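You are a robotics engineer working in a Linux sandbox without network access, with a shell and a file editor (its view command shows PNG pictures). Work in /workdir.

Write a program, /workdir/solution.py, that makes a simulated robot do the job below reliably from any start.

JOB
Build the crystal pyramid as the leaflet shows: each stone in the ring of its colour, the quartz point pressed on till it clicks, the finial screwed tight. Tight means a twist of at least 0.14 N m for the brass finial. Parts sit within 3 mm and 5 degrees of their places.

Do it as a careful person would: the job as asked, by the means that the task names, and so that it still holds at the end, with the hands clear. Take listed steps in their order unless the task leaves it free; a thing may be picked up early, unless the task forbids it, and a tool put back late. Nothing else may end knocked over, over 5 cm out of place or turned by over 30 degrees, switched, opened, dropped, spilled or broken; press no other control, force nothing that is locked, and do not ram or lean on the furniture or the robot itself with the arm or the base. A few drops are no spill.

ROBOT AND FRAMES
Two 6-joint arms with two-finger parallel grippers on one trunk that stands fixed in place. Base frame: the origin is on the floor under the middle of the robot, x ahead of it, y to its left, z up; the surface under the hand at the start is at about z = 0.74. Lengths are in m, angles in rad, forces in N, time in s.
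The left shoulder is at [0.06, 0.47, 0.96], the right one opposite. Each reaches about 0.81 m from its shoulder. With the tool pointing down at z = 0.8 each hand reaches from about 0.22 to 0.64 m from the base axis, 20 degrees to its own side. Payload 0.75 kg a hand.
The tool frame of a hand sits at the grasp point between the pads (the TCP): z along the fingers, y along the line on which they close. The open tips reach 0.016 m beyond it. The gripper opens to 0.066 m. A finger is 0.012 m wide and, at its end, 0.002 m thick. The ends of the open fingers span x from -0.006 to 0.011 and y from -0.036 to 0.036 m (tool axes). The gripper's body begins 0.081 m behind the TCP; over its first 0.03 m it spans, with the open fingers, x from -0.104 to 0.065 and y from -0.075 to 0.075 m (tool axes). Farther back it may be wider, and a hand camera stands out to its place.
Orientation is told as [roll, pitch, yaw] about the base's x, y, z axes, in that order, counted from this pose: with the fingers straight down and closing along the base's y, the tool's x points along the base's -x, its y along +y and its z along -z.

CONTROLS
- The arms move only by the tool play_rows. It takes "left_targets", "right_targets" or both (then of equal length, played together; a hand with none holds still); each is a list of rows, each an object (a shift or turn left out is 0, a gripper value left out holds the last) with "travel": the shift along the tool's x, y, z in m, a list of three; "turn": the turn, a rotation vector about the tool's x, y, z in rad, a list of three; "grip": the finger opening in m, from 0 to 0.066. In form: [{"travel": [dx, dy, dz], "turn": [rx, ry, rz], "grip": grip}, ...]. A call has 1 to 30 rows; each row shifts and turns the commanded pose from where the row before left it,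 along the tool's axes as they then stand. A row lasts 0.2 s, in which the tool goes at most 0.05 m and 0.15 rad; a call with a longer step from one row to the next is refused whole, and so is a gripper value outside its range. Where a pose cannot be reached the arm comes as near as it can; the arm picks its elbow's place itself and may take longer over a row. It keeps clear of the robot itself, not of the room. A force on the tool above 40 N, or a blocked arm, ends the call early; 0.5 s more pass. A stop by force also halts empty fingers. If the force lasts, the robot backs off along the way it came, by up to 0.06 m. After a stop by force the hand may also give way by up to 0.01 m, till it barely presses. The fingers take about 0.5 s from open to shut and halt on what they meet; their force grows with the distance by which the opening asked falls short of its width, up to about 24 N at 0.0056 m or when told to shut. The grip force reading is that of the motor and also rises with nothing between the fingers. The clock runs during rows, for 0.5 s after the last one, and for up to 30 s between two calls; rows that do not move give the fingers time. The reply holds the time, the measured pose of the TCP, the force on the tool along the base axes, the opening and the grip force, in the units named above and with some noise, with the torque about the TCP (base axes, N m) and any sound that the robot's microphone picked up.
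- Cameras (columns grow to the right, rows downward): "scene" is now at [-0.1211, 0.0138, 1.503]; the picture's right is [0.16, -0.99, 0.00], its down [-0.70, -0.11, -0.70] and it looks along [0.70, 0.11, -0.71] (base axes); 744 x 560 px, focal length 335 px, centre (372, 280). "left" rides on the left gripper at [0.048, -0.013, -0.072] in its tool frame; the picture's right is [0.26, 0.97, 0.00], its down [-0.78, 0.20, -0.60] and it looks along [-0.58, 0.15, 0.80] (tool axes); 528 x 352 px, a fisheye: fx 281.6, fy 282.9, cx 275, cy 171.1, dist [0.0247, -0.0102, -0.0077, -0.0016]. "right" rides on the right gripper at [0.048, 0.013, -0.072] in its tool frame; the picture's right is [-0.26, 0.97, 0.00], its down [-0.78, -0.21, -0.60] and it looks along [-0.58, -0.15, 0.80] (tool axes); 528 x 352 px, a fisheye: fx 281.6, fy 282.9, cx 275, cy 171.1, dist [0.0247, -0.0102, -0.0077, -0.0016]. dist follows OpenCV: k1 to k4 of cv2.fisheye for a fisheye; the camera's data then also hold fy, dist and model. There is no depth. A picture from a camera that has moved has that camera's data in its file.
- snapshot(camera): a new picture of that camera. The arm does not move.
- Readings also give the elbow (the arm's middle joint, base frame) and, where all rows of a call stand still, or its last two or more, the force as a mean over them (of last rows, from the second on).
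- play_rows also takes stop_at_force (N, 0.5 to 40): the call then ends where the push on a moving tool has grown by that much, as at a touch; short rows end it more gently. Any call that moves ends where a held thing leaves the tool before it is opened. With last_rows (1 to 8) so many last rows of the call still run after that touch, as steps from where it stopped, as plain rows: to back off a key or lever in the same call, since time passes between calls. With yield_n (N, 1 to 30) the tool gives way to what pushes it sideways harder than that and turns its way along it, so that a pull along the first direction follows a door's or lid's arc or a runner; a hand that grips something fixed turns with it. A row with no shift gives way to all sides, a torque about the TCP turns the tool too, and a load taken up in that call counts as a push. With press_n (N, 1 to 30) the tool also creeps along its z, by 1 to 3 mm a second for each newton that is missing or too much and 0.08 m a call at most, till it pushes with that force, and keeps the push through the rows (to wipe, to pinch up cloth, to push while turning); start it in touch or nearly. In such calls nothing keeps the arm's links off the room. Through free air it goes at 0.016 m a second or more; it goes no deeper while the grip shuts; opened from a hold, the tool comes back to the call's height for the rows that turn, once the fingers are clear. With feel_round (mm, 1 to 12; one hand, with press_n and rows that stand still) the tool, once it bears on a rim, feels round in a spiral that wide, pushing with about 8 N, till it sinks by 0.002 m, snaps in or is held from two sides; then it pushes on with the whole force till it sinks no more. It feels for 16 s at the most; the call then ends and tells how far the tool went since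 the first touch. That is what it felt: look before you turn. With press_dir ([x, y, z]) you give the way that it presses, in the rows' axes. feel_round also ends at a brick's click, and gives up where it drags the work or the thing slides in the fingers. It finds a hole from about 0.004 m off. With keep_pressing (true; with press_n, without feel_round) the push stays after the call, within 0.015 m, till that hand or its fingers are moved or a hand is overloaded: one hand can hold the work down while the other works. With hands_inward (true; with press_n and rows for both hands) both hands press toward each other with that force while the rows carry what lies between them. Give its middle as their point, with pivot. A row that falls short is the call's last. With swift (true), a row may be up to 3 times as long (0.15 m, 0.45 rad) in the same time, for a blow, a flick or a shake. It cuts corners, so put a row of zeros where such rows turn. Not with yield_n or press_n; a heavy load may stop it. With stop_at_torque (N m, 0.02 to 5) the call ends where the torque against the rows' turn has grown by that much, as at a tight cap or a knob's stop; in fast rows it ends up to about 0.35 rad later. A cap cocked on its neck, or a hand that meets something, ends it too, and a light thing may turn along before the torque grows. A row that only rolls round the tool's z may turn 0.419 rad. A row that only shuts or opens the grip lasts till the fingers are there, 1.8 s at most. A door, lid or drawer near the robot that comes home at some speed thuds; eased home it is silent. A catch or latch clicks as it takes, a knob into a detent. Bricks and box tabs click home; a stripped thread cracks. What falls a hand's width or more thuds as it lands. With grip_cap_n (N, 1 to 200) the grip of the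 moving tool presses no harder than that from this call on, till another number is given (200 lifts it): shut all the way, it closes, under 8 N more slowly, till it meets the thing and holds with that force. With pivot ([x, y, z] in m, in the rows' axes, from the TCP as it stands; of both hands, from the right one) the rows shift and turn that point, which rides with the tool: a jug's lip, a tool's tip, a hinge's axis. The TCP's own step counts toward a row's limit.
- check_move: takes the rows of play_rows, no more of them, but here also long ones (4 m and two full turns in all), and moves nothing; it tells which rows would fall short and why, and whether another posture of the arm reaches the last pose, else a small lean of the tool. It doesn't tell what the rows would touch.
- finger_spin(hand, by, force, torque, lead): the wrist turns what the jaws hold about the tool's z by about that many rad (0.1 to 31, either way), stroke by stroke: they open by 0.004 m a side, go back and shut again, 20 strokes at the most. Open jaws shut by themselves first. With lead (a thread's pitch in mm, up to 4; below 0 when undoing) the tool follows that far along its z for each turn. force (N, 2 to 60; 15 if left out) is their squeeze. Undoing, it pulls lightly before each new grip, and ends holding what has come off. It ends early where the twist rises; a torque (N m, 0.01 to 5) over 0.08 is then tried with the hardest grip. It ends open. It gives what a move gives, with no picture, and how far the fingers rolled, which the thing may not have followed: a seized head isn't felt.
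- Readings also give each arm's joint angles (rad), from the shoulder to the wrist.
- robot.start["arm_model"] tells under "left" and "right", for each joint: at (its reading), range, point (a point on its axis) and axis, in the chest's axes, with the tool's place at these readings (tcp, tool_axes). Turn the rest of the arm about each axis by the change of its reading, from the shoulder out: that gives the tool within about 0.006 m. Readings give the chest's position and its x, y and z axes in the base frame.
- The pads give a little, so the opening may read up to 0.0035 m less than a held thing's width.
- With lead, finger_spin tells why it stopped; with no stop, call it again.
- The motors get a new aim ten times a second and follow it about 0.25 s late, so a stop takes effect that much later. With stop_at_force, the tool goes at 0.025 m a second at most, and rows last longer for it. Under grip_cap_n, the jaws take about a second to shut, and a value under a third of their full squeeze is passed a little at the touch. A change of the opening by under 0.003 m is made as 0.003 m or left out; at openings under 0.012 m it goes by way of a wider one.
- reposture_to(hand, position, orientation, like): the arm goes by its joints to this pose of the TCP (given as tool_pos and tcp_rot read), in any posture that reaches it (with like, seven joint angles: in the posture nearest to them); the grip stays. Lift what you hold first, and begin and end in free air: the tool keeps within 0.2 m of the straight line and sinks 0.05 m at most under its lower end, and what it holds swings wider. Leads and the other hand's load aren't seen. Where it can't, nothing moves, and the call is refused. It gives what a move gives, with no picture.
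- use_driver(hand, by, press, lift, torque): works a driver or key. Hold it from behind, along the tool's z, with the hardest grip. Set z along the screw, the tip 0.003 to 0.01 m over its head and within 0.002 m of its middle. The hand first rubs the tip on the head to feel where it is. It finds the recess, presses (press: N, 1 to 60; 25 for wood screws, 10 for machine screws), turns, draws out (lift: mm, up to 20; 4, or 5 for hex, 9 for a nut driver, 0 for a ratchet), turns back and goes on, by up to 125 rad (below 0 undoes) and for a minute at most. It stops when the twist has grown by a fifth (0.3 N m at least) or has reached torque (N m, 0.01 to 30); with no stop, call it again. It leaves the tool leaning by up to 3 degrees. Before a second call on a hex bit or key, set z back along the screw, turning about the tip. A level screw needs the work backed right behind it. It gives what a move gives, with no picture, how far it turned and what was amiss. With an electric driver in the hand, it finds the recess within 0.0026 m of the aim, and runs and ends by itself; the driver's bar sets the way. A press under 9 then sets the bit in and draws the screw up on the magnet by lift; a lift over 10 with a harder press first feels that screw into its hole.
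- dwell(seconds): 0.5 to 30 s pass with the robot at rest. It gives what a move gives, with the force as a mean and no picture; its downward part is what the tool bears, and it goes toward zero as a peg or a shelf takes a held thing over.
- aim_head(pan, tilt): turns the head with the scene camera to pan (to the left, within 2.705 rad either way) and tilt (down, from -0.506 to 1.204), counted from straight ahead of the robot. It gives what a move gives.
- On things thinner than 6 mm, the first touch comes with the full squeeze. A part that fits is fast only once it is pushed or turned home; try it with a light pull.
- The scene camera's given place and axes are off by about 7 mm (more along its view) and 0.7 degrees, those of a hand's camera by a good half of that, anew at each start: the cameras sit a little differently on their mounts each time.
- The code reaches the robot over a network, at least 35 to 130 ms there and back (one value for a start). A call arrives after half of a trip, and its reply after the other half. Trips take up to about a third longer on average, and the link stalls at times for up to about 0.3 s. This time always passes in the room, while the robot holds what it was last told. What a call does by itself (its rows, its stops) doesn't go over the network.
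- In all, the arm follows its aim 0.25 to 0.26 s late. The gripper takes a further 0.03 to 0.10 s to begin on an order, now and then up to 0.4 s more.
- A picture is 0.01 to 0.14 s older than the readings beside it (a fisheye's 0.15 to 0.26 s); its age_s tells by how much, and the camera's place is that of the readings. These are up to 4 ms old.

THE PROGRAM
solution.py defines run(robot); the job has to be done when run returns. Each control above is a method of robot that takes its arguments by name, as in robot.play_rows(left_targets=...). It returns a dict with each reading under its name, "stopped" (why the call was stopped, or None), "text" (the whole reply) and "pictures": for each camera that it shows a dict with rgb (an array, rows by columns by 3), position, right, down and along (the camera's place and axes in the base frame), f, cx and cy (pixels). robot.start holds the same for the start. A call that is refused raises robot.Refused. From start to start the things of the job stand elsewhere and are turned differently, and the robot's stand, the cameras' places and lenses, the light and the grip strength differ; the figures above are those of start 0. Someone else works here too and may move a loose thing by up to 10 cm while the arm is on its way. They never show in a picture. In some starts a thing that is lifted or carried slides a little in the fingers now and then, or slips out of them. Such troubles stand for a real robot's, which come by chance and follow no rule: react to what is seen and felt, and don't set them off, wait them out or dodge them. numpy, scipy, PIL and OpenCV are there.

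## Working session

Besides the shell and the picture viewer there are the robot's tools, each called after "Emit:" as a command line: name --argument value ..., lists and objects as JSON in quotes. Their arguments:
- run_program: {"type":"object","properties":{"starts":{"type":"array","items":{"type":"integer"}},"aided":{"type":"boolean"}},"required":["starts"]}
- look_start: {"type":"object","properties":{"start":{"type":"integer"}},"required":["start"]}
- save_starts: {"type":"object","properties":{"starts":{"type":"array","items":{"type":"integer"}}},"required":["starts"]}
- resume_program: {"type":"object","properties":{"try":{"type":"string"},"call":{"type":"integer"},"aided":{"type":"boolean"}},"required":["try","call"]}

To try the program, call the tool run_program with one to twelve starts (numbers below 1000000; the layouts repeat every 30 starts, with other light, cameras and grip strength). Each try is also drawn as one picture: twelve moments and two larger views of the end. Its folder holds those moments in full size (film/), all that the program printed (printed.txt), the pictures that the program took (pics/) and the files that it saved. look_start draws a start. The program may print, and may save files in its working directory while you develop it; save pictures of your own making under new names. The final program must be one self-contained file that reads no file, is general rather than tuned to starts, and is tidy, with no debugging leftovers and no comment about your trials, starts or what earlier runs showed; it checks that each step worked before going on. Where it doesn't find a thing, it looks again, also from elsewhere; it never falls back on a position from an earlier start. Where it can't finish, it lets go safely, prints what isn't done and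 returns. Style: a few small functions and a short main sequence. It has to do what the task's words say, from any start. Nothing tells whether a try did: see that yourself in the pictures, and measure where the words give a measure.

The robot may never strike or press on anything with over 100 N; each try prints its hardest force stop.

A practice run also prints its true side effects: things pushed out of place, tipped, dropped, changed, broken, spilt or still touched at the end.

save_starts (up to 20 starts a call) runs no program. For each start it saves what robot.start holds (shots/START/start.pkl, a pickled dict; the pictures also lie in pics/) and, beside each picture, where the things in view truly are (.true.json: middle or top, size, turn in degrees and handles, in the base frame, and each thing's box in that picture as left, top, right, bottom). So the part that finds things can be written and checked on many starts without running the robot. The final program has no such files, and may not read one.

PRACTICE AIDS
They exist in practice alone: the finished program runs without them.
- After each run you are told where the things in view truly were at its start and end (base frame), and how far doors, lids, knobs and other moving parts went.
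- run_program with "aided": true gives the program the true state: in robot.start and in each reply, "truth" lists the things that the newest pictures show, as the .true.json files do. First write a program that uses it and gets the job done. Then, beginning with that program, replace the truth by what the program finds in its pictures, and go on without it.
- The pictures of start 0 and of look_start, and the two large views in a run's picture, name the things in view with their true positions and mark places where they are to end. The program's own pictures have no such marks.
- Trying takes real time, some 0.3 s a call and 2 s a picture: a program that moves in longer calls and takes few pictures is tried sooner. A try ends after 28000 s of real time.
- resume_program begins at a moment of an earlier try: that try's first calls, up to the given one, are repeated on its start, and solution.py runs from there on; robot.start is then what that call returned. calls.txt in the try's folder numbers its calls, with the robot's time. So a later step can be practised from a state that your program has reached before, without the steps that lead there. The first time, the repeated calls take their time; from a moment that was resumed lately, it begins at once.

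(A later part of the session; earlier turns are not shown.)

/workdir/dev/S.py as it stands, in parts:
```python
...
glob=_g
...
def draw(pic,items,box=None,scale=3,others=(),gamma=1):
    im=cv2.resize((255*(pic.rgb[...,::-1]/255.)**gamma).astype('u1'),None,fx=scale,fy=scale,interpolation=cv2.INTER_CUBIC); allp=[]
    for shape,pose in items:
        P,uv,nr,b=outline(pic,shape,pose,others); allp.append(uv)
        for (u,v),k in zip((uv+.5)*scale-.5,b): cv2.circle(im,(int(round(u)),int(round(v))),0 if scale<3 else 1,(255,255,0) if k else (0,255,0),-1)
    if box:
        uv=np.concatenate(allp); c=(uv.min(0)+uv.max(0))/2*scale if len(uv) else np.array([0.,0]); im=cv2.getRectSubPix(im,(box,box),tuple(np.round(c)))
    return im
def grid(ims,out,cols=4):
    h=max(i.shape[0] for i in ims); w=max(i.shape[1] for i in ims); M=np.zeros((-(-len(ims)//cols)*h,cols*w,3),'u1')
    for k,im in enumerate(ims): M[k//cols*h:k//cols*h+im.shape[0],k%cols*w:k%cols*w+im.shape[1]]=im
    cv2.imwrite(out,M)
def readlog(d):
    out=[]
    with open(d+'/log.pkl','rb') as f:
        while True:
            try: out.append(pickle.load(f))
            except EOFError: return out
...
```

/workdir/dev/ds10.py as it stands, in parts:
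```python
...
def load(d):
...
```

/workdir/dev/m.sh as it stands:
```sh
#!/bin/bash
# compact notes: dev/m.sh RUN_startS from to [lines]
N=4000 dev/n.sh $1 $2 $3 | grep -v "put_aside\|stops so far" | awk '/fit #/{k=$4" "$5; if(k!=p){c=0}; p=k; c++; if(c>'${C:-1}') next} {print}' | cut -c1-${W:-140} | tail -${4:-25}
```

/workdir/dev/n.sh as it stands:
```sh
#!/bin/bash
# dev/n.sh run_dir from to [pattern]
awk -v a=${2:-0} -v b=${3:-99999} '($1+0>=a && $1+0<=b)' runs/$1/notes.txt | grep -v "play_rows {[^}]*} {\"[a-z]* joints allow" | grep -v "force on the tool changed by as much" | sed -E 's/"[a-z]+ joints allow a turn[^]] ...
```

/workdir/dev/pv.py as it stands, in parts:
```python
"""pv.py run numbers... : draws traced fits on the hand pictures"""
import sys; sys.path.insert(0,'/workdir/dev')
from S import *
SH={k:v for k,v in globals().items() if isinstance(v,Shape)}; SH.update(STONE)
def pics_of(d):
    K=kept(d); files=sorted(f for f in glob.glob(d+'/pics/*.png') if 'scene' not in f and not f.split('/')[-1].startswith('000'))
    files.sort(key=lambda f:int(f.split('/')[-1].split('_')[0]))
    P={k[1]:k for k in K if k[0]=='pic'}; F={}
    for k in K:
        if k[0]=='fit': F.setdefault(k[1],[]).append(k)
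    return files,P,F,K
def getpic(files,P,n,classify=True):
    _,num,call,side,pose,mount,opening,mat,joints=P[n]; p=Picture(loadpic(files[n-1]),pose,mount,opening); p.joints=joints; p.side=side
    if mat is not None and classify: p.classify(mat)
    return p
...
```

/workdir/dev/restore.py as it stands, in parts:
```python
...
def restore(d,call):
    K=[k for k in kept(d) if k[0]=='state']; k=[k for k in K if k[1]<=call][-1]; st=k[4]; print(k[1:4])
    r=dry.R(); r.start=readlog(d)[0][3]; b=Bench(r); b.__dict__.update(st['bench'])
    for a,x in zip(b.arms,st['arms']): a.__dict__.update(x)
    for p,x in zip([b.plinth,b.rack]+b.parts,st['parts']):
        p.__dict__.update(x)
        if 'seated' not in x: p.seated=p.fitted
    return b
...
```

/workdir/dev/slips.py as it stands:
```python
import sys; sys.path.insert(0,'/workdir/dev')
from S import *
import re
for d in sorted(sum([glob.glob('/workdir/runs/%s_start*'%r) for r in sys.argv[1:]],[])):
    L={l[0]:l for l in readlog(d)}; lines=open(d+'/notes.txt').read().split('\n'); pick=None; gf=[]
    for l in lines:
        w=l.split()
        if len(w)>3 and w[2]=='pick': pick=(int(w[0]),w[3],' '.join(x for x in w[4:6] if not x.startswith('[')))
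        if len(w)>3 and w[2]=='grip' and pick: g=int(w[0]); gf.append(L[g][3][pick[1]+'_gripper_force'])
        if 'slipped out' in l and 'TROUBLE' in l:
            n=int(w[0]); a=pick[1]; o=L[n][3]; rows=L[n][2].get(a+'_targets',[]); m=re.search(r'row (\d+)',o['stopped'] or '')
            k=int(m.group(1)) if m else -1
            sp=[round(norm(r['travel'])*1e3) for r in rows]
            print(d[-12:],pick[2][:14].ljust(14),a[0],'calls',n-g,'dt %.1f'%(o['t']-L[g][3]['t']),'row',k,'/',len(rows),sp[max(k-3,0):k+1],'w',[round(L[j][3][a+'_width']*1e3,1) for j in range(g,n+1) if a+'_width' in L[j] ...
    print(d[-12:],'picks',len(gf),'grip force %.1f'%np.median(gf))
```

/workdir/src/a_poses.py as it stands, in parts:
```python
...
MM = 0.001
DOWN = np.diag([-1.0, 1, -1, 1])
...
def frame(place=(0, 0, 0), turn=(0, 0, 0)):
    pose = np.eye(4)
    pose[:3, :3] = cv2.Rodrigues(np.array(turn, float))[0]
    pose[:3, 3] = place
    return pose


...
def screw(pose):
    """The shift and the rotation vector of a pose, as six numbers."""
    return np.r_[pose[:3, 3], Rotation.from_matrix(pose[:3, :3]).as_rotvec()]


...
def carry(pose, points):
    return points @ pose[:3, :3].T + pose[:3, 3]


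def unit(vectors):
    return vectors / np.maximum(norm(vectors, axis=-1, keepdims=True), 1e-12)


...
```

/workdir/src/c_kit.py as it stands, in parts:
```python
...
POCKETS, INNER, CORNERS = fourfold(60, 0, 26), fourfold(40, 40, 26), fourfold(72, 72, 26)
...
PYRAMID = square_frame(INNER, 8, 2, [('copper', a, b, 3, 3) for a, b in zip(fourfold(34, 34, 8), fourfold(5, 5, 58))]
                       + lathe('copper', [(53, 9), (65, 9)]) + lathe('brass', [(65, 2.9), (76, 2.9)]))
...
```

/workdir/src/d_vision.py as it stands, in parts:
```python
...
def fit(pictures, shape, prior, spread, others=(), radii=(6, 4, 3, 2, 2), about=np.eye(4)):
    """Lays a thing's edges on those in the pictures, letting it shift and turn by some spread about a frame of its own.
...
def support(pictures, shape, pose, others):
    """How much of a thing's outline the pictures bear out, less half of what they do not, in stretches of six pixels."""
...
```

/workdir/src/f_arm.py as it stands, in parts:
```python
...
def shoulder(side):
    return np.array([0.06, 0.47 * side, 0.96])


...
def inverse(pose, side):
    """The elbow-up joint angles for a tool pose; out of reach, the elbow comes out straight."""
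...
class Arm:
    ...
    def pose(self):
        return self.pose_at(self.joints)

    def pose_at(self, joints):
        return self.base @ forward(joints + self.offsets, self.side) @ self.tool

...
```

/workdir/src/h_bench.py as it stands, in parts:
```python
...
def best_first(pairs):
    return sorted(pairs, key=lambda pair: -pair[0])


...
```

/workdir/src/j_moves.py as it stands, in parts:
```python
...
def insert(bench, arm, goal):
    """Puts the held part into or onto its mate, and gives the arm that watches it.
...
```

View /tmp/v.png

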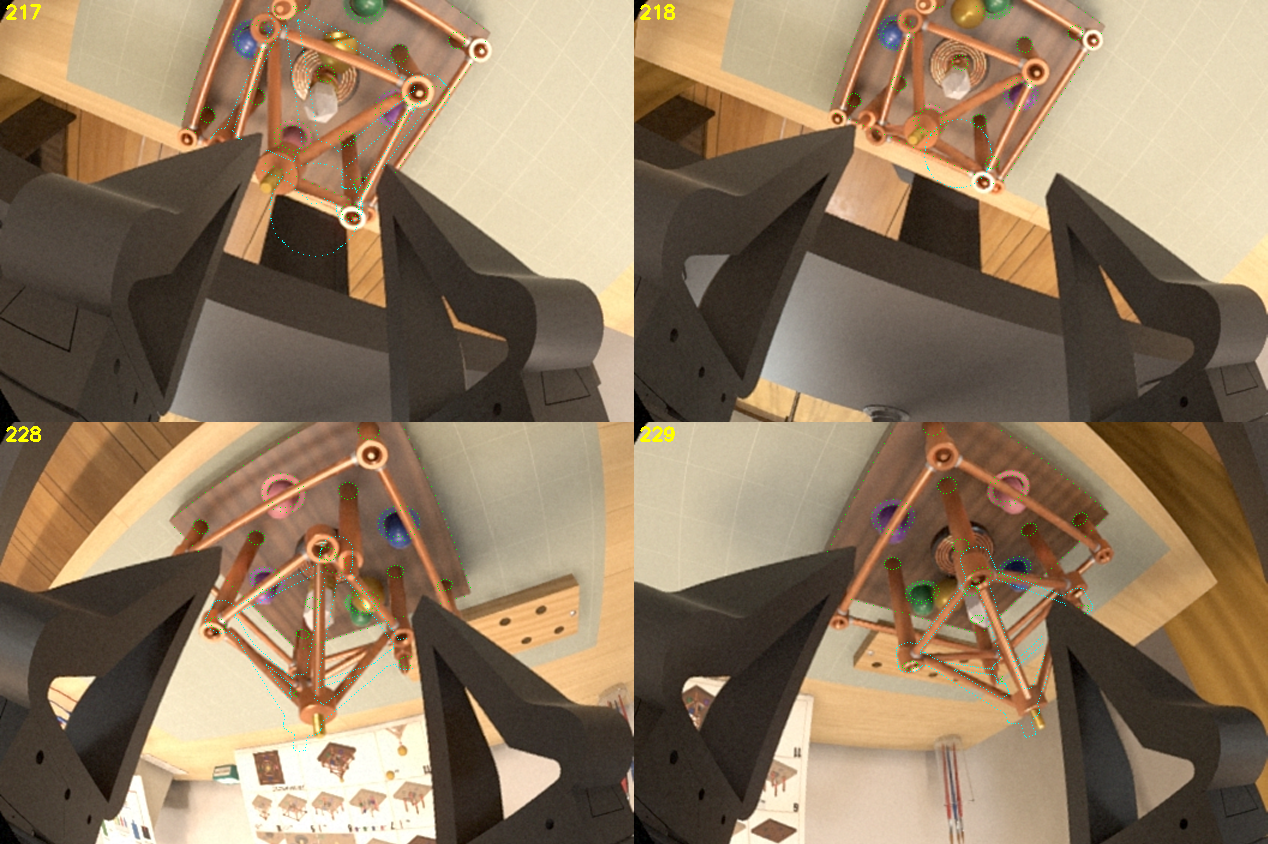

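```bash
cd /workdir && python3 - <<'EOF'
import sys; sys.path.insert(0,'/workdir/dev')
from pv import *
d='/workdir/runs/019_start166'; files,P,F,K=pics_of(d); ims=[]
for n in (206,207,209):
    p=getpic(files,P,n); fs=[f for f in F.get(n,[]) if f[2]=='PYRAMID']
    f=fs[0]; p.pose=f[6]
    im=draw(p,[(PYRAMID,f[4])],660,3,gamma=1); cv2.putText(im,str(n),(5,18),0,0.6,(0,255,255),2); ims.append(im[130:530] if n!=206 else im[130:530])
    if n==207:
        for lift in (0,.003,.006,.009,.012):
          for ax in range(4):
            c=carry(f[3],np.array(INNER[ax])*MM*(1,1,0)); opp=carry(f[3],np.array(INNER[(ax+2)%4])*MM*(1,1,0)); axis=unit(np.cross(c-opp,(0,0,1)))
            st=frame(opp,axis*lift/0.113)@frame(-opp)@f[3]
            r=fit([p],PYRAMID,st,[.002,.002,.003,.03,.03,.04],(),(8,6,4,3,2,2)); print(lift,ax,'q%.2f'%r[1],screw(inv(f[3])@r[0])*1e3,support([p],PYRAMID,r[0],()))
            if lift==0: break
grid(ims,'/tmp/v.png',3)
EOF
```

```text
0 0 q0.65 [ 0.1  -0.33  1.28  7.45  2.12 -0.34] 141.5
0.003 0 q0.65 [ 0.08 -0.29  1.34  7.79  2.42 -0.54] 140.0
0.003 1 q0.65 [ 0.05 -0.26  1.42  7.59  3.   -0.46] 143.0
0.003 2 q0.65 [ 0.03 -0.23  1.51  7.1   3.04 -0.81] 139.5
0.003 3 q0.65 [ 0.08 -0.26  1.45  7.38  1.67 -0.71] 144.5
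0.006 0 q0.65 [ 0.11 -0.27  1.23  9.56  1.31 -0.22] 144.0
0.006 1 q0.66 [-0.04 -0.07  1.73  9.18  5.07 -1.09] 144.5
0.006 2 q0.70 [-0.14 -0.12  2.13  2.77  6.78 -1.72] 144.0
0.006 3 q0.65 [ 0.11 -0.34  1.34  6.08  1.04 -0.12] 145.5
0.009 0 q0.65 [ 0.11 -0.28  1.29  9.13  0.98 -0.2 ] 137.5
0.009 1 q0.70 [-0.13 -0.01  1.97  9.06  7.11 -1.15] 150.0
0.009 2 q0.67 [-0.42  0.16  3.03  0.35 12.59 -2.1 ] 143.5
0.009 3 q0.65 [ 0.08 -0.29  1.49  5.5   1.12 -0.5 ] 142.5
0.012 0 q0.54 [ -0.87   0.63   4.61  81.76 -29.78  19.63] 95.5
0.012 1 q0.67 [-0.44  0.23  3.    7.97 17.21 -0.8 ] 147.5
0.012 2 q0.67 [-0.44  0.11  3.07 -0.94 12.96 -2.5 ] 142.0
0.012 3 q0.65 [ 0.01 -0.26  1.71  3.5   1.83 -1.24] 141.0
```

View /tmp/v.png

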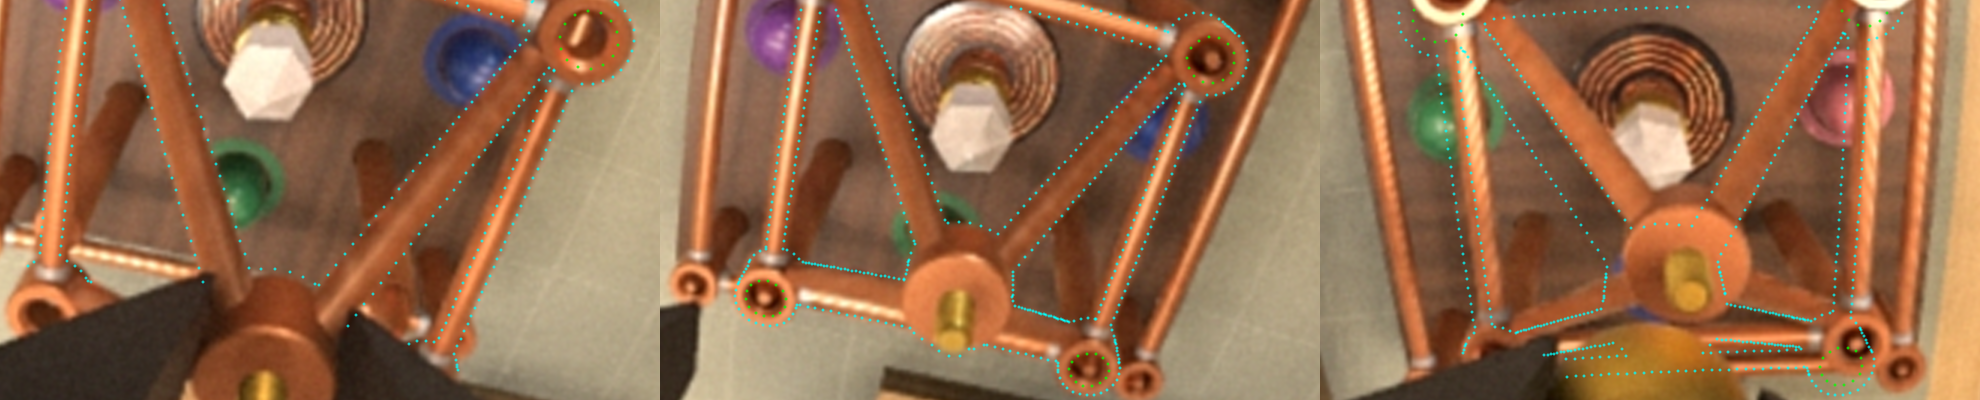

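```bash
cd /workdir && awk '$1>=933 && $1<=967' runs/019_start166/notes.txt | grep "PLINTH" | cut -c1-100; python3 - <<'EOF'
import sys; sys.path.insert(0,'/workdir/dev')
from pv import *
d='/workdir/runs/019_start166'; files,P,F,K=pics_of(d); ims=[]
class O: pass
base=[f for f in F[207] if f[2]=='PYRAMID'][0][3]
rng=np.random.default_rng(0)
for n in (207,209,210,212,216):
    p=getpic(files,P,n); f=[f for f in F.get(n,[]) if f[2]=='PYRAMID'][0]; p.pose=f[6]
    others=[]
    for nm,po in f[7]:
        if nm=='FINIAL' and n>207: o=O(); o.shape,o.pose=SH[nm],po; others.append(o)
    R=[]
    for k in range(30):
        st=base@frame(rng.normal(size=3)*(.003,.003,.005),rng.normal(size=3)*(.04,.04,.03))
        r=fit([p],PYRAMID,st,[.01,.01,.01,.1,.1,.1],others,(12,8,6,4,3,2,2)); R.append((r[1],r[0]))
    R=best_first(R)
    for q,po in R[:2]: print(n,'q%.2f'%q,screw(inv(base)@po)*1e3,'apex',(carry(po,np.array([0,0,.076]))-carry(base,np.array([0,0,.076])))*1e3)
    if n in(207,209,210): ims.append(draw(p,[(PYRAMID,R[0][1])],660,3,others)[100:560])
grid(ims,'/tmp/v.png',3)
EOF
```

```text
 933  1889   fit #207 PLINTH q0.84 c0.84 [-0.1  0.3  0.1  0.1  0.4  1.7]
 948  1914    fit #209 PLINTH q0.74 c0.33 [-0.4 -0.   0.2  0.2  0.1  2.8]
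 950  1916    fit #210 PLINTH q0.68 c0.87 [ 0.2 -0.2  0.2 -0.1  0.2 -0.4]
 953  1920     fit #211 PLINTH q0.85 c0.86 [-0.1  0.5  0.2 -0.5  0.2 -2.3]
 955  1922    fit #212 PLINTH q0.84 c0.57 [-0.3 -0.2  0.2  0.5  0.2 -0.2]
 957  1924    fit #213 PLINTH q0.85 c0.91 [ 0.8 -0.   0.1  0.   0.1 -2.7]
 960  1928     fit #214 PLINTH q0.81 c0.86 [-0.3  0.5  0.1 -0.3  0.2  2.2]
 962  1930    fit #215 PLINTH q0.80 c0.56 [ 0.3 -0.5  0.3  0.2  0.   2. ]
 964  1933    fit #216 PLINTH q0.87 c0.75 [-0.1  0.1  0.4 -0.1  0.2 -3.5]
207 q0.67 [-0.02 -0.17  1.66  7.24  4.24 -0.89] apex [0.72 0.3  1.66]
207 q0.66 [ 0.12 -0.36  1.2   8.03  1.5  -0.08] apex [0.97 0.23 1.2 ]
209 q0.84 [ -4.91   3.79   2.59  -5.7  -26.9   -7.08] apex [-4.28 -6.92  2.56]
209 q0.84 [ -4.85   3.81   2.41  -5.21 -26.37  -6.74] apex [-4.27 -6.82  2.38]
210 q0.71 [  -1.26    0.79    5.91    4.89 -140.07   30.12] apex [ -0.35 -11.86   5.16]
210 q0.70 [  -2.18    0.56    7.59   -0.33 -137.58   20.62] apex [ -0.58 -12.6    6.88]
212 q0.71 [  -7.14   -0.29   14.37  -17.92 -123.52    8.15] apex [ -1.15 -16.5   13.78]
212 q0.68 [  -0.71    0.71    2.66    8.9  -169.68   28.26] apex [  0.04 -13.53   1.56]
216 q0.70 [  -0.95    0.52    3.18   11.07 -166.75   26.27] apex [  0.38 -13.55   2.13]
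216 q0.69 [  -1.01    0.55    3.35   11.46 -167.03   26.27] apex [  0.39 -13.63   2.29]
```

View /tmp/v.png

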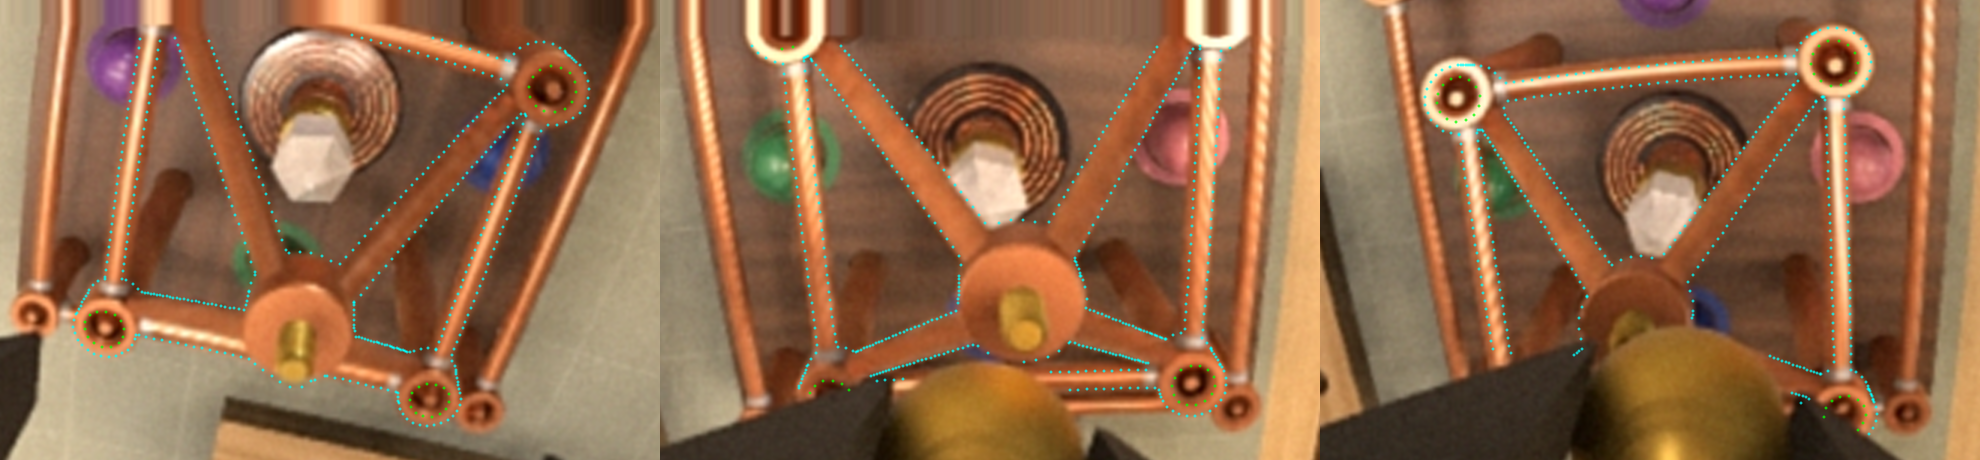

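```bash
cd /workdir && python3 - <<'EOF'
import sys; sys.path.insert(0,'/workdir/dev')
from pv import *
d='/workdir/runs/019_start166'; files,P,F,K=pics_of(d); L={l[0]:l for l in readlog(d)}
for n in range(207,218): print(n,P[n][2],P[n][4][:3,3]*1e3,files[n-1][-20:], json.load(open(files[n-1][:-4]+'.json')).get('age_s'), np.array(json.load(open(files[n-1][:-4]+'.json'))['position'])*1e3)
for c in range(944,953):
    o=L[c][3]; print(c,L[c][1],o['t'],o.get('left_tool_pos'),o.get('left_tcp_rot'),o.get('left_ft_force'),len(L[c][2].get('left_targets',[])),o.get('heard'),o.get('stopped'))
EOF
```

```text
207 933 [ 320.3   129.12 1034.56] 66/pics/992_left.png 0.201 [ 328.5  129.7 1033.9]
208 939 [513.08 394.91 881.34] 66/pics/998_left.png 0.191 [521.2 401.9 880.6]
209 948 [ 386.15   86.36 1028.67] 6/pics/1007_left.png 0.187 [ 394.1   98.  1026.9]
210 950 [ 370.18   72.31 1044.3 ] 6/pics/1009_left.png 0.206 [ 378.5   83.8 1042.4]
211 953 [ 381.14   76.57 1036.54] 6/pics/1012_left.png 0.211 [ 389.7   88.3 1034.5]
212 955 [ 380.69   75.77 1054.98] 6/pics/1014_left.png 0.197 [ 388.9   87.4 1052.7]
213 957 [ 379.59   74.28 1045.75] 6/pics/1016_left.png 0.195 [ 388.    85.9 1043.7]
214 960 [ 380.02   75.02 1035.75] 6/pics/1019_left.png 0.21 [ 388.4   87.  1033.6]
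215 962 [ 380.5    75.74 1054.58] 6/pics/1021_left.png 0.219 [ 388.4   87.3 1052.8]
216 964 [ 381.71   73.45 1048.17] 6/pics/1023_left.png 0.19 [ 389.8   85.2 1046.2]
217 970 [ 444.55  160.3  1016.97] 6/pics/1029_left.png 0.191 [ 436.8  170.8 1010.2]
944 play_rows 1906.5 [0.5398, 0.4436, 0.7664] [-0.022, 0.05, 0.895] [-4.8, 0.9, 0.2] 1 None None
945 play_rows 1908.7 [0.5402, 0.4437, 0.7838] [-0.024, 0.05, 0.894] [2.2, 0.3, -3.6] 8 None None
946 play_rows 1910.6 [0.5377, 0.4437, 0.854] [-0.021, 0.059, 0.88] [1.1, 0.4, -3.1] 6 None None
947 play_rows 1914.2 [0.3851, 0.1476, 0.9544] [0.082, 0.019, 1.351] [2.0, 0.3, -2.2] 15 None NoneTraceback (most recent call last):
  File "<stdin>", line 6, in <module>
KeyError: 't'
```

```bash
cd /workdir && cat > dev/sag.py <<'EOF'
import sys; sys.path.insert(0,'/workdir/dev')
from S import *
# replays the commanded pose from the log and compares with the reading at the end of each plain move
R=[]
for d in sorted(sum([glob.glob('/workdir/runs/%s_start*'%r) for r in sys.argv[1:]],[])):
    L=readlog(d); cmd={}; prev={}
    def read(o,a): return frame(o[a+'_tool_pos'],Rotation.from_euler('xyz',o[a+'_tcp_rot']).as_rotvec())@DOWN
    for n,name,kw,o in L:
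        if name=='reposture_to': cmd[kw['hand']]=frame(kw['position'],Rotation.from_euler('xyz',kw['orientation']).as_rotvec())@DOWN
        for a,s in (('left',1),('right',-1)):
            if name=='play_rows' and a+'_targets' in kw and cmd.get(a) is not None:
                c0=cmd[a]; c=c0
                for r in kw[a+'_targets']: c=c@frame(r['travel'],r['turn'])
                cmd[a]=None if o['stopped'] or len(kw)>1 and 'press_n' in kw else c
                if cmd[a] is not None and norm((c-c0)[:2,3])>0.05 and len(kw)==1 and len(kw[a+'_targets'])<30:
                    R.append(np.r_[s,(read(o,a)-c)[:3,3]*1e3,(c-c0)[2,3]*1e3,norm((c[:3,3]-shoulder(s))[:2]),c[2,3],inverse(read(o,a),s)-inverse(c,s),inverse(c,s)-inverse(c0,s),int(d.split('start')[1])])
R=np.array(R); np.save('/tmp/sag.npy',R); print(len(R))
print('dz pct',np.percentile(R[:,3],[0.5,2,10,50,90,99])); print('dxy pct',np.percentile(norm(R[:,1:3],axis=1),[10,50,90,99]))
for lo,hi in ((0.2,0.35),(0.35,0.42),(0.42,0.5),(0.5,0.7)):
    m=(R[:,5]>lo)&(R[:,5]<=hi); print(lo,hi,m.sum(),np.percentile(R[m,3],[1,10,50,90]))
for j in range(6):
    up=R[:,13+j]>0.05; dn=R[:,13+j]<-0.05; print('j',j,'moved+',R[up,7+j].mean()*1e3,R[up,7+j].std()*1e3,'moved-',R[dn,7+j].mean()*1e3,R[dn,7+j].std()*1e3)
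for s in np.unique(R[:,-1]): m=R[:,-1]==s; print(int(s),np.percentile(R[m,3],[2,50,98]),end='; ')
EOF
python3 dev/sag.py 019
```

```text
1867
dz pct [-20.32 -16.62 -11.56  -6.68  -2.3    0.93]
dxy pct [ 1.11  3.5   6.72 13.65]
0.2 0.35 765 [-9.63 -7.25 -4.25 -0.76]
0.35 0.42 396 [-13.49 -11.15  -7.02  -5.02]
0.42 0.5 472 [-19.07 -14.69  -8.13  -5.84]
0.5 0.7 234 [-23.16 -15.56  -8.88  -7.13]
j 0 moved+ -1.4805545034454544 4.940768213604172 moved- 3.118743541878622 6.226947923514314
j 1 moved+ 3.438076561463903 6.968544921203418 moved- 17.958306274024782 10.517576490639083
j 2 moved+ 0.8185133099927914 6.601051166732927 moved- 17.474923297842018 9.834181182998156
j 3 moved+ -5.242038821592296 4.540990534666804 moved- 3.0797646104377305 5.239060270366072
j 4 moved+ -3.1178482720368295 5.768149857014376 moved- 4.6512337377637465 5.391745560071051
j 5 moved+ -3.4463941428235096 6.716128781448709 moved- 4.813664007876152 6.837938793030166
127 [-12.62  -5.36   2.09]; 139 [-14.78  -6.76  -1.15]; 149 [-20.77  -7.11  -0.44]; 159 [-12.78  -5.84  -0.5 ]; 163 [-18.47  -8.21  -1.88]; 166 [-13.74  -6.93  -0.48]; 170 [-16.05  -6.5   -1.91]; 178 [-17.6   -7.3   -2.17]; 180 [-16.29  -7.22  -2.02]; 181 [-16.87  -7.5   -1.75]; 182 [-19.75  -7.75  -1.79]; 185 [-15.94  -6.76   0.16]; 
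```

```bash
cd /workdir && python3 - <<'EOF'
import sys; sys.path.insert(0,'/workdir/dev')
from pv import *
import restore as RS
d='/workdir/runs/019_start166'; L=readlog(d); cmd=None; a='left'
def read(o,a): return frame(o[a+'_tool_pos'],Rotation.from_euler('xyz',o[a+'_tcp_rot']).as_rotvec())@DOWN
b=RS.restore(d,933); arm=b.arms[0]; print(arm.offsets, b.plinth.pose[:3,3])
for n,name,kw,o in L:
    if name=='reposture_to' and kw['hand']==a: cmd=frame(kw['position'],Rotation.from_euler('xyz',kw['orientation']).as_rotvec())@DOWN
    if name=='play_rows' and a+'_targets' in kw and cmd is not None:
        zs=[]
        for r in kw[a+'_targets']: cmd=cmd@frame(r['travel'],r['turn']); zs.append(round(cmd[2,3]*1e3))
        if o['stopped']: cmd=read(o,a)
        if 940<=n<=952: print(n,'cmd',cmd[:3,3]*1e3,'read',read(o,a)[:3,3]*1e3,'true',arm.pose_at(inverse(read(o,a),1))[:3,3]*1e3,o['left_ft_force'],zs,(inverse(read(o,a),1)-inverse(cmd,1))*1e3)
EOF
```

```text
(933, 'fit_part', 'finial')
[ 0.02  0.01 -0.01 -0.06 -0.02 -0.05] [0.39 0.14 0.74]
940 cmd [540.67 444.1  808.74] read [537.6 443.1 804.3] true [542.77 441.93 802.74] [-1.2, 0.5, 1.1] [809] [ 0.28  6.49  5.49  5.64  0.5  -6.01]
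941 cmd [541.57 444.49 793.95] read [540.1 444.4 790.4] true [545.29 442.93 788.91] [-0.6, 0.2, 1.5] [803, 798, 795, 794] [-0.03  8.7  -2.54  0.75  4.7  -4.53]
942 cmd [540.35 443.51 774.77] read [537.  443.6 771.3] true [542.07 441.93 769.7 ] [-0.4, 0.6, 0.8] [790, 787, 783, 780, 778, 776, 775, 775] [ 0.43  4.87  4.71 -1.31  3.24 -0.02]
943 cmd [545.83 443.98 772.05] read [538.7 443.4 766.4] true [543.74 441.61 764.79] [-3.8, -0.5, 1.1] [774, 772] [ 1.46  3.5  16.48  0.62  1.    4.09]
944 cmd [545.83 443.98 772.05] read [539.8 443.6 766.4] true [544.84 441.81 764.79] [-4.8, 0.9, 0.2] [772] [ 0.97  6.46 10.52  0.47  4.02  3.85]
945 cmd [548.32 443.59 803.33] read [540.2 443.7 783.8] true [545.3  442.15 782.23] [2.2, 0.3, -3.6] [787, 791, 794, 797, 800, 802, 803, 803] [ 0.25 34.79 10.63  0.52 -7.75  3.81]
946 cmd [545.07 442.77 876.15] read [537.7 443.7 854. ] true [543.05 443.22 852.55] [1.1, 0.4, -3.1] [822, 840, 855, 866, 874, 876] [-1.71 36.47 16.64  0.85 -6.88 -3.91]
947 cmd [382.14 141.35 976.47] read [385.1 147.6 954.4] true [389.65 145.18 953.12] [2.0, 0.3, -2.2] [877, 880, 886, 893, 901, 911, 921, 932, 942, 951, 960, 967, 972, 975, 976] [-13.86  38.58  14.92  -0.98  -5.85  -5.45]
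949 cmd [374.15 129.58 988.91] read [372.9 131.6 968.3] true [377.32 128.85 967.29] [-0.7, -1.6, -3.0] [977, 984, 987, 988, 989] [ 0.18 34.53 15.5  -2.95 -3.84  0.7 ]
951 cmd [384.7  134.58 966.47] read [383.6 134.9 962.8] true [387.92 132.2  961.68] [0.8, -2.2, 1.1] [975, 969, 967, 966] [ 1.45  6.29  2.48 -0.69  2.02  2.82]
952 cmd [383.4 135.3 960.2] read [383.4 135.3 960.2] true [387.73 132.59 959.1 ] [0.2, 0.6, 1.1] [963, 960, 959] [0. 0. 0. 0. 0. 0.]
```

```bash
cd /workdir && python3 dev/slips.py 019 2>&1 | cut -c5-170; python3 dev/ties.py 019 | cut -c5-170; dev/m.sh 019_start178 190 210 12
```

```text
start127 purple stone   l calls 5 dt 10.9 row 6 / 6 [11, 7, 2] w [18.7, 18.7, 18.7, 18.7, 18.7, 0.0] gf 22 z 98
start127 picks 19 grip force 22.1
start139 picks 9 grip force 32.9
start149 tie frame      l calls 11 dt 20.3 row 3 / 3 [4, 5, 2] w [17.6, 17.5, 17.5, 17.5, 17.5, 17.5] gf 33 z 102
start149 picks 38 grip force 33.1
start159 tie frame      r calls 2 dt 3.4 row 4 / 7 [18, 16, 13, 10] w [17.5, 17.5, 0.0] gf 32 z 90
start159 finial         r calls 1 dt 1.9 row 8 / 8 [2, 1, 0] w [25.7, 0.0] gf 32 z 48
start159 pyramid frame  l calls 2 dt 4.8 row 9 / 10 [11, 8, 5, 2] w [17.1, 17.1, 0.0] gf 33 z 222
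start159 picks 49 grip force 33.0
start163 picks 32 grip force 31.1
start166 purple stone   l calls 5 dt 12.2 row 5 / 6 [14, 11, 7, 2] w [18.3, 18.3, 18.3, 18.3, 18.3, 0.0] gf 33 z 105
start166 tie frame      r calls 2 dt 3.7 row 4 / 10 [20, 19, 17, 15] w [17.6, 17.6, 0.0] gf 32 z 107
start166 tie frame      r calls 2 dt 4.7 row 10 / 10 [8, 5, 2] w [17.8, 17.8, 0.0] gf 33 z 160
start166 picks 29 grip force 32.9
start170 picks 38 grip force 26.0
start178 plinth         l calls 2 dt 8.3 row 3 / 19 [7, 7, 7, 7] w [21.3, 21.5, 0.0] gf 22 z 39
start178 picks 6 grip force 22.0
start180 picks 36 grip force 33.0
start181 tie frame      r calls 2 dt 2.9 row 1 / 10 [21, 19] w [17.5, 18.4, 0.0] gf 33 z 43
start181 tie frame      r calls 3 dt 8.9 row 15 / 18 [36, 31, 26, 19] w [17.7, 17.5, 17.5, 0.0] gf 34 z 155
start181 picks 40 grip force 33.0
start182 finial         l calls 13 dt 10.7 row 1 / 1 [0] w [25.2, 25.6, 25.6, 25.6, 25.6, 25.6] gf 27 z 205
start182 picks 40 grip force 27.0
start185 picks 38 grip force 24.1
149 r gf33 tilt -10.9 lean  10.3 z 7.3 miss -1.2 0.3 2.6 w [17.5, 16.7, 16.7] [16.2] pick left tie frame
149 l gf33 tilt  -0.3 lean  10.0 z 8.4 miss -0.8 1.5 1.4 w [17.6, 17.5, 17.5] [0.0] ped out of the fingers
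149 l gf33 tilt   3.5 lean  -9.7 z 69. miss -1.6 -0.7 -2.5 w [18.3, 18.3, 18.3] [18.3] check_seat short post FITTED
149 l gf33 tilt   0.0 lean -10.6 z 8.7 miss -0.2 -0.2 2.7 w [17.8, 17.6, 17.6] [17.6] check_seat tie frame FITTED
159 r gf32 tilt   0.1 lean   5.9 z 5.8 miss 0. 0.6 0.3 w [17.5, 17.5, 0.0] [0.0] ped out of the fingers
159 r gf33 tilt  -0.2 lean -10.8 z 6.4 miss 0.5 1.1 2.2 w [17.6, 17.6, 17.6] [17.6] pick left tie frame
159 l gf33 tilt   0.4 lean  10.6 z 9.2 miss 0.4 0.3 3.6 w [17.5, 17.5, 17.5] [17.5] check_seat tie frame FITTED
163 r gf31 tilt   0.1 lean -10.7 z 6.6 miss 0.3 -0.5 1.3 w [17.6, 17.6, 17.6] [17.6] check_seat tie frame FITTED
166 r gf32 tilt   0.0 lean -10.4 z 7.6 miss -0.1 0.2 1.3 w [17.6, 17.6, 0.0] [0.0] ped out of the fingers
166 r gf33 tilt   0.1 lean  10.5 z 7.2 miss 0.6 -0.4 1.5 w [17.8, 17.8, 0.0] [0.0] ped out of the fingers
166 r gf33 tilt   0.3 lean -10.8 z 7.6 miss -0. 0.8 1.2 w [17.6, 17.6, 17.6] [17.6] check_seat tie frame FITTED
170 r gf26 tilt   0.0 lean   5.6 z 5.0 miss -0.2 0.4 -0.7 w [17.7, 17.5, 17.5] [17.7] pick left tie frame
170 l gf26 tilt  -0.1 lean  10.5 z 8.0 miss -0.4 0.4 1.3 w [17.5, 17.5, 17.5] [17.5] check_seat tie frame SEATED
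170 l gf26 tilt  -0.2 lean -10.3 z 64. miss -1.4 -1.1 -0.8 w [18.2] [18.2] check_seat tie frame FITTED
180 r gf33 tilt  -0.0 lean  10.5 z 8.5 miss 0.6 -1.1 2.9 w [17.6, 17.6, 17.6] [17.6] check_seat tie frame FITTED
181 r gf33 tilt  -0.0 lean  10.6 z 7.7 miss 0.6 1.3 2.2 w [17.5, 18.4, 0.0] [0.0] ped out of the fingers
181 r gf34 tilt  -0.0 lean -10.8 z 7.8 miss 1.4 -1.5 1.2 w [17.7, 17.5, 17.5] [0.0] ped out of the fingers
181 r gf33 tilt   6.9 lean   5.9 z 25. miss -1.9 0.7 -0.6 w [17.9, 17.9, 17.9] [17.9] check_seat short post FITTED
181 r gf33 tilt  -0.2 lean  10.3 z 7.4 miss 0.8 -0.4 1.4 w [17.7, 17.7, 17.7] [17.7] check_seat tie frame FITTED
182 r gf27 tilt   0.3 lean  -6.0 z 5.5 miss 1.8 0.6 0.4 w [17.2, 17.2, 17.2] [17.6] pick left tie frame
182 l gf27 tilt  -0.3 lean  10.5 z 6.4 miss 0.3 -0. 1.1 w [17.6, 17.6, 17.6] [17.6] check_seat tie frame FITTED
185 r gf24 tilt  -0.5 lean -10.5 z 7.6 miss 1. 2. 1.7 w [18.1, 18.1, 17.9] [18.1] check_seat tie frame FITTED
 207 432 Traceback (most recent call last):
 207 432 END cpu 87.04
```

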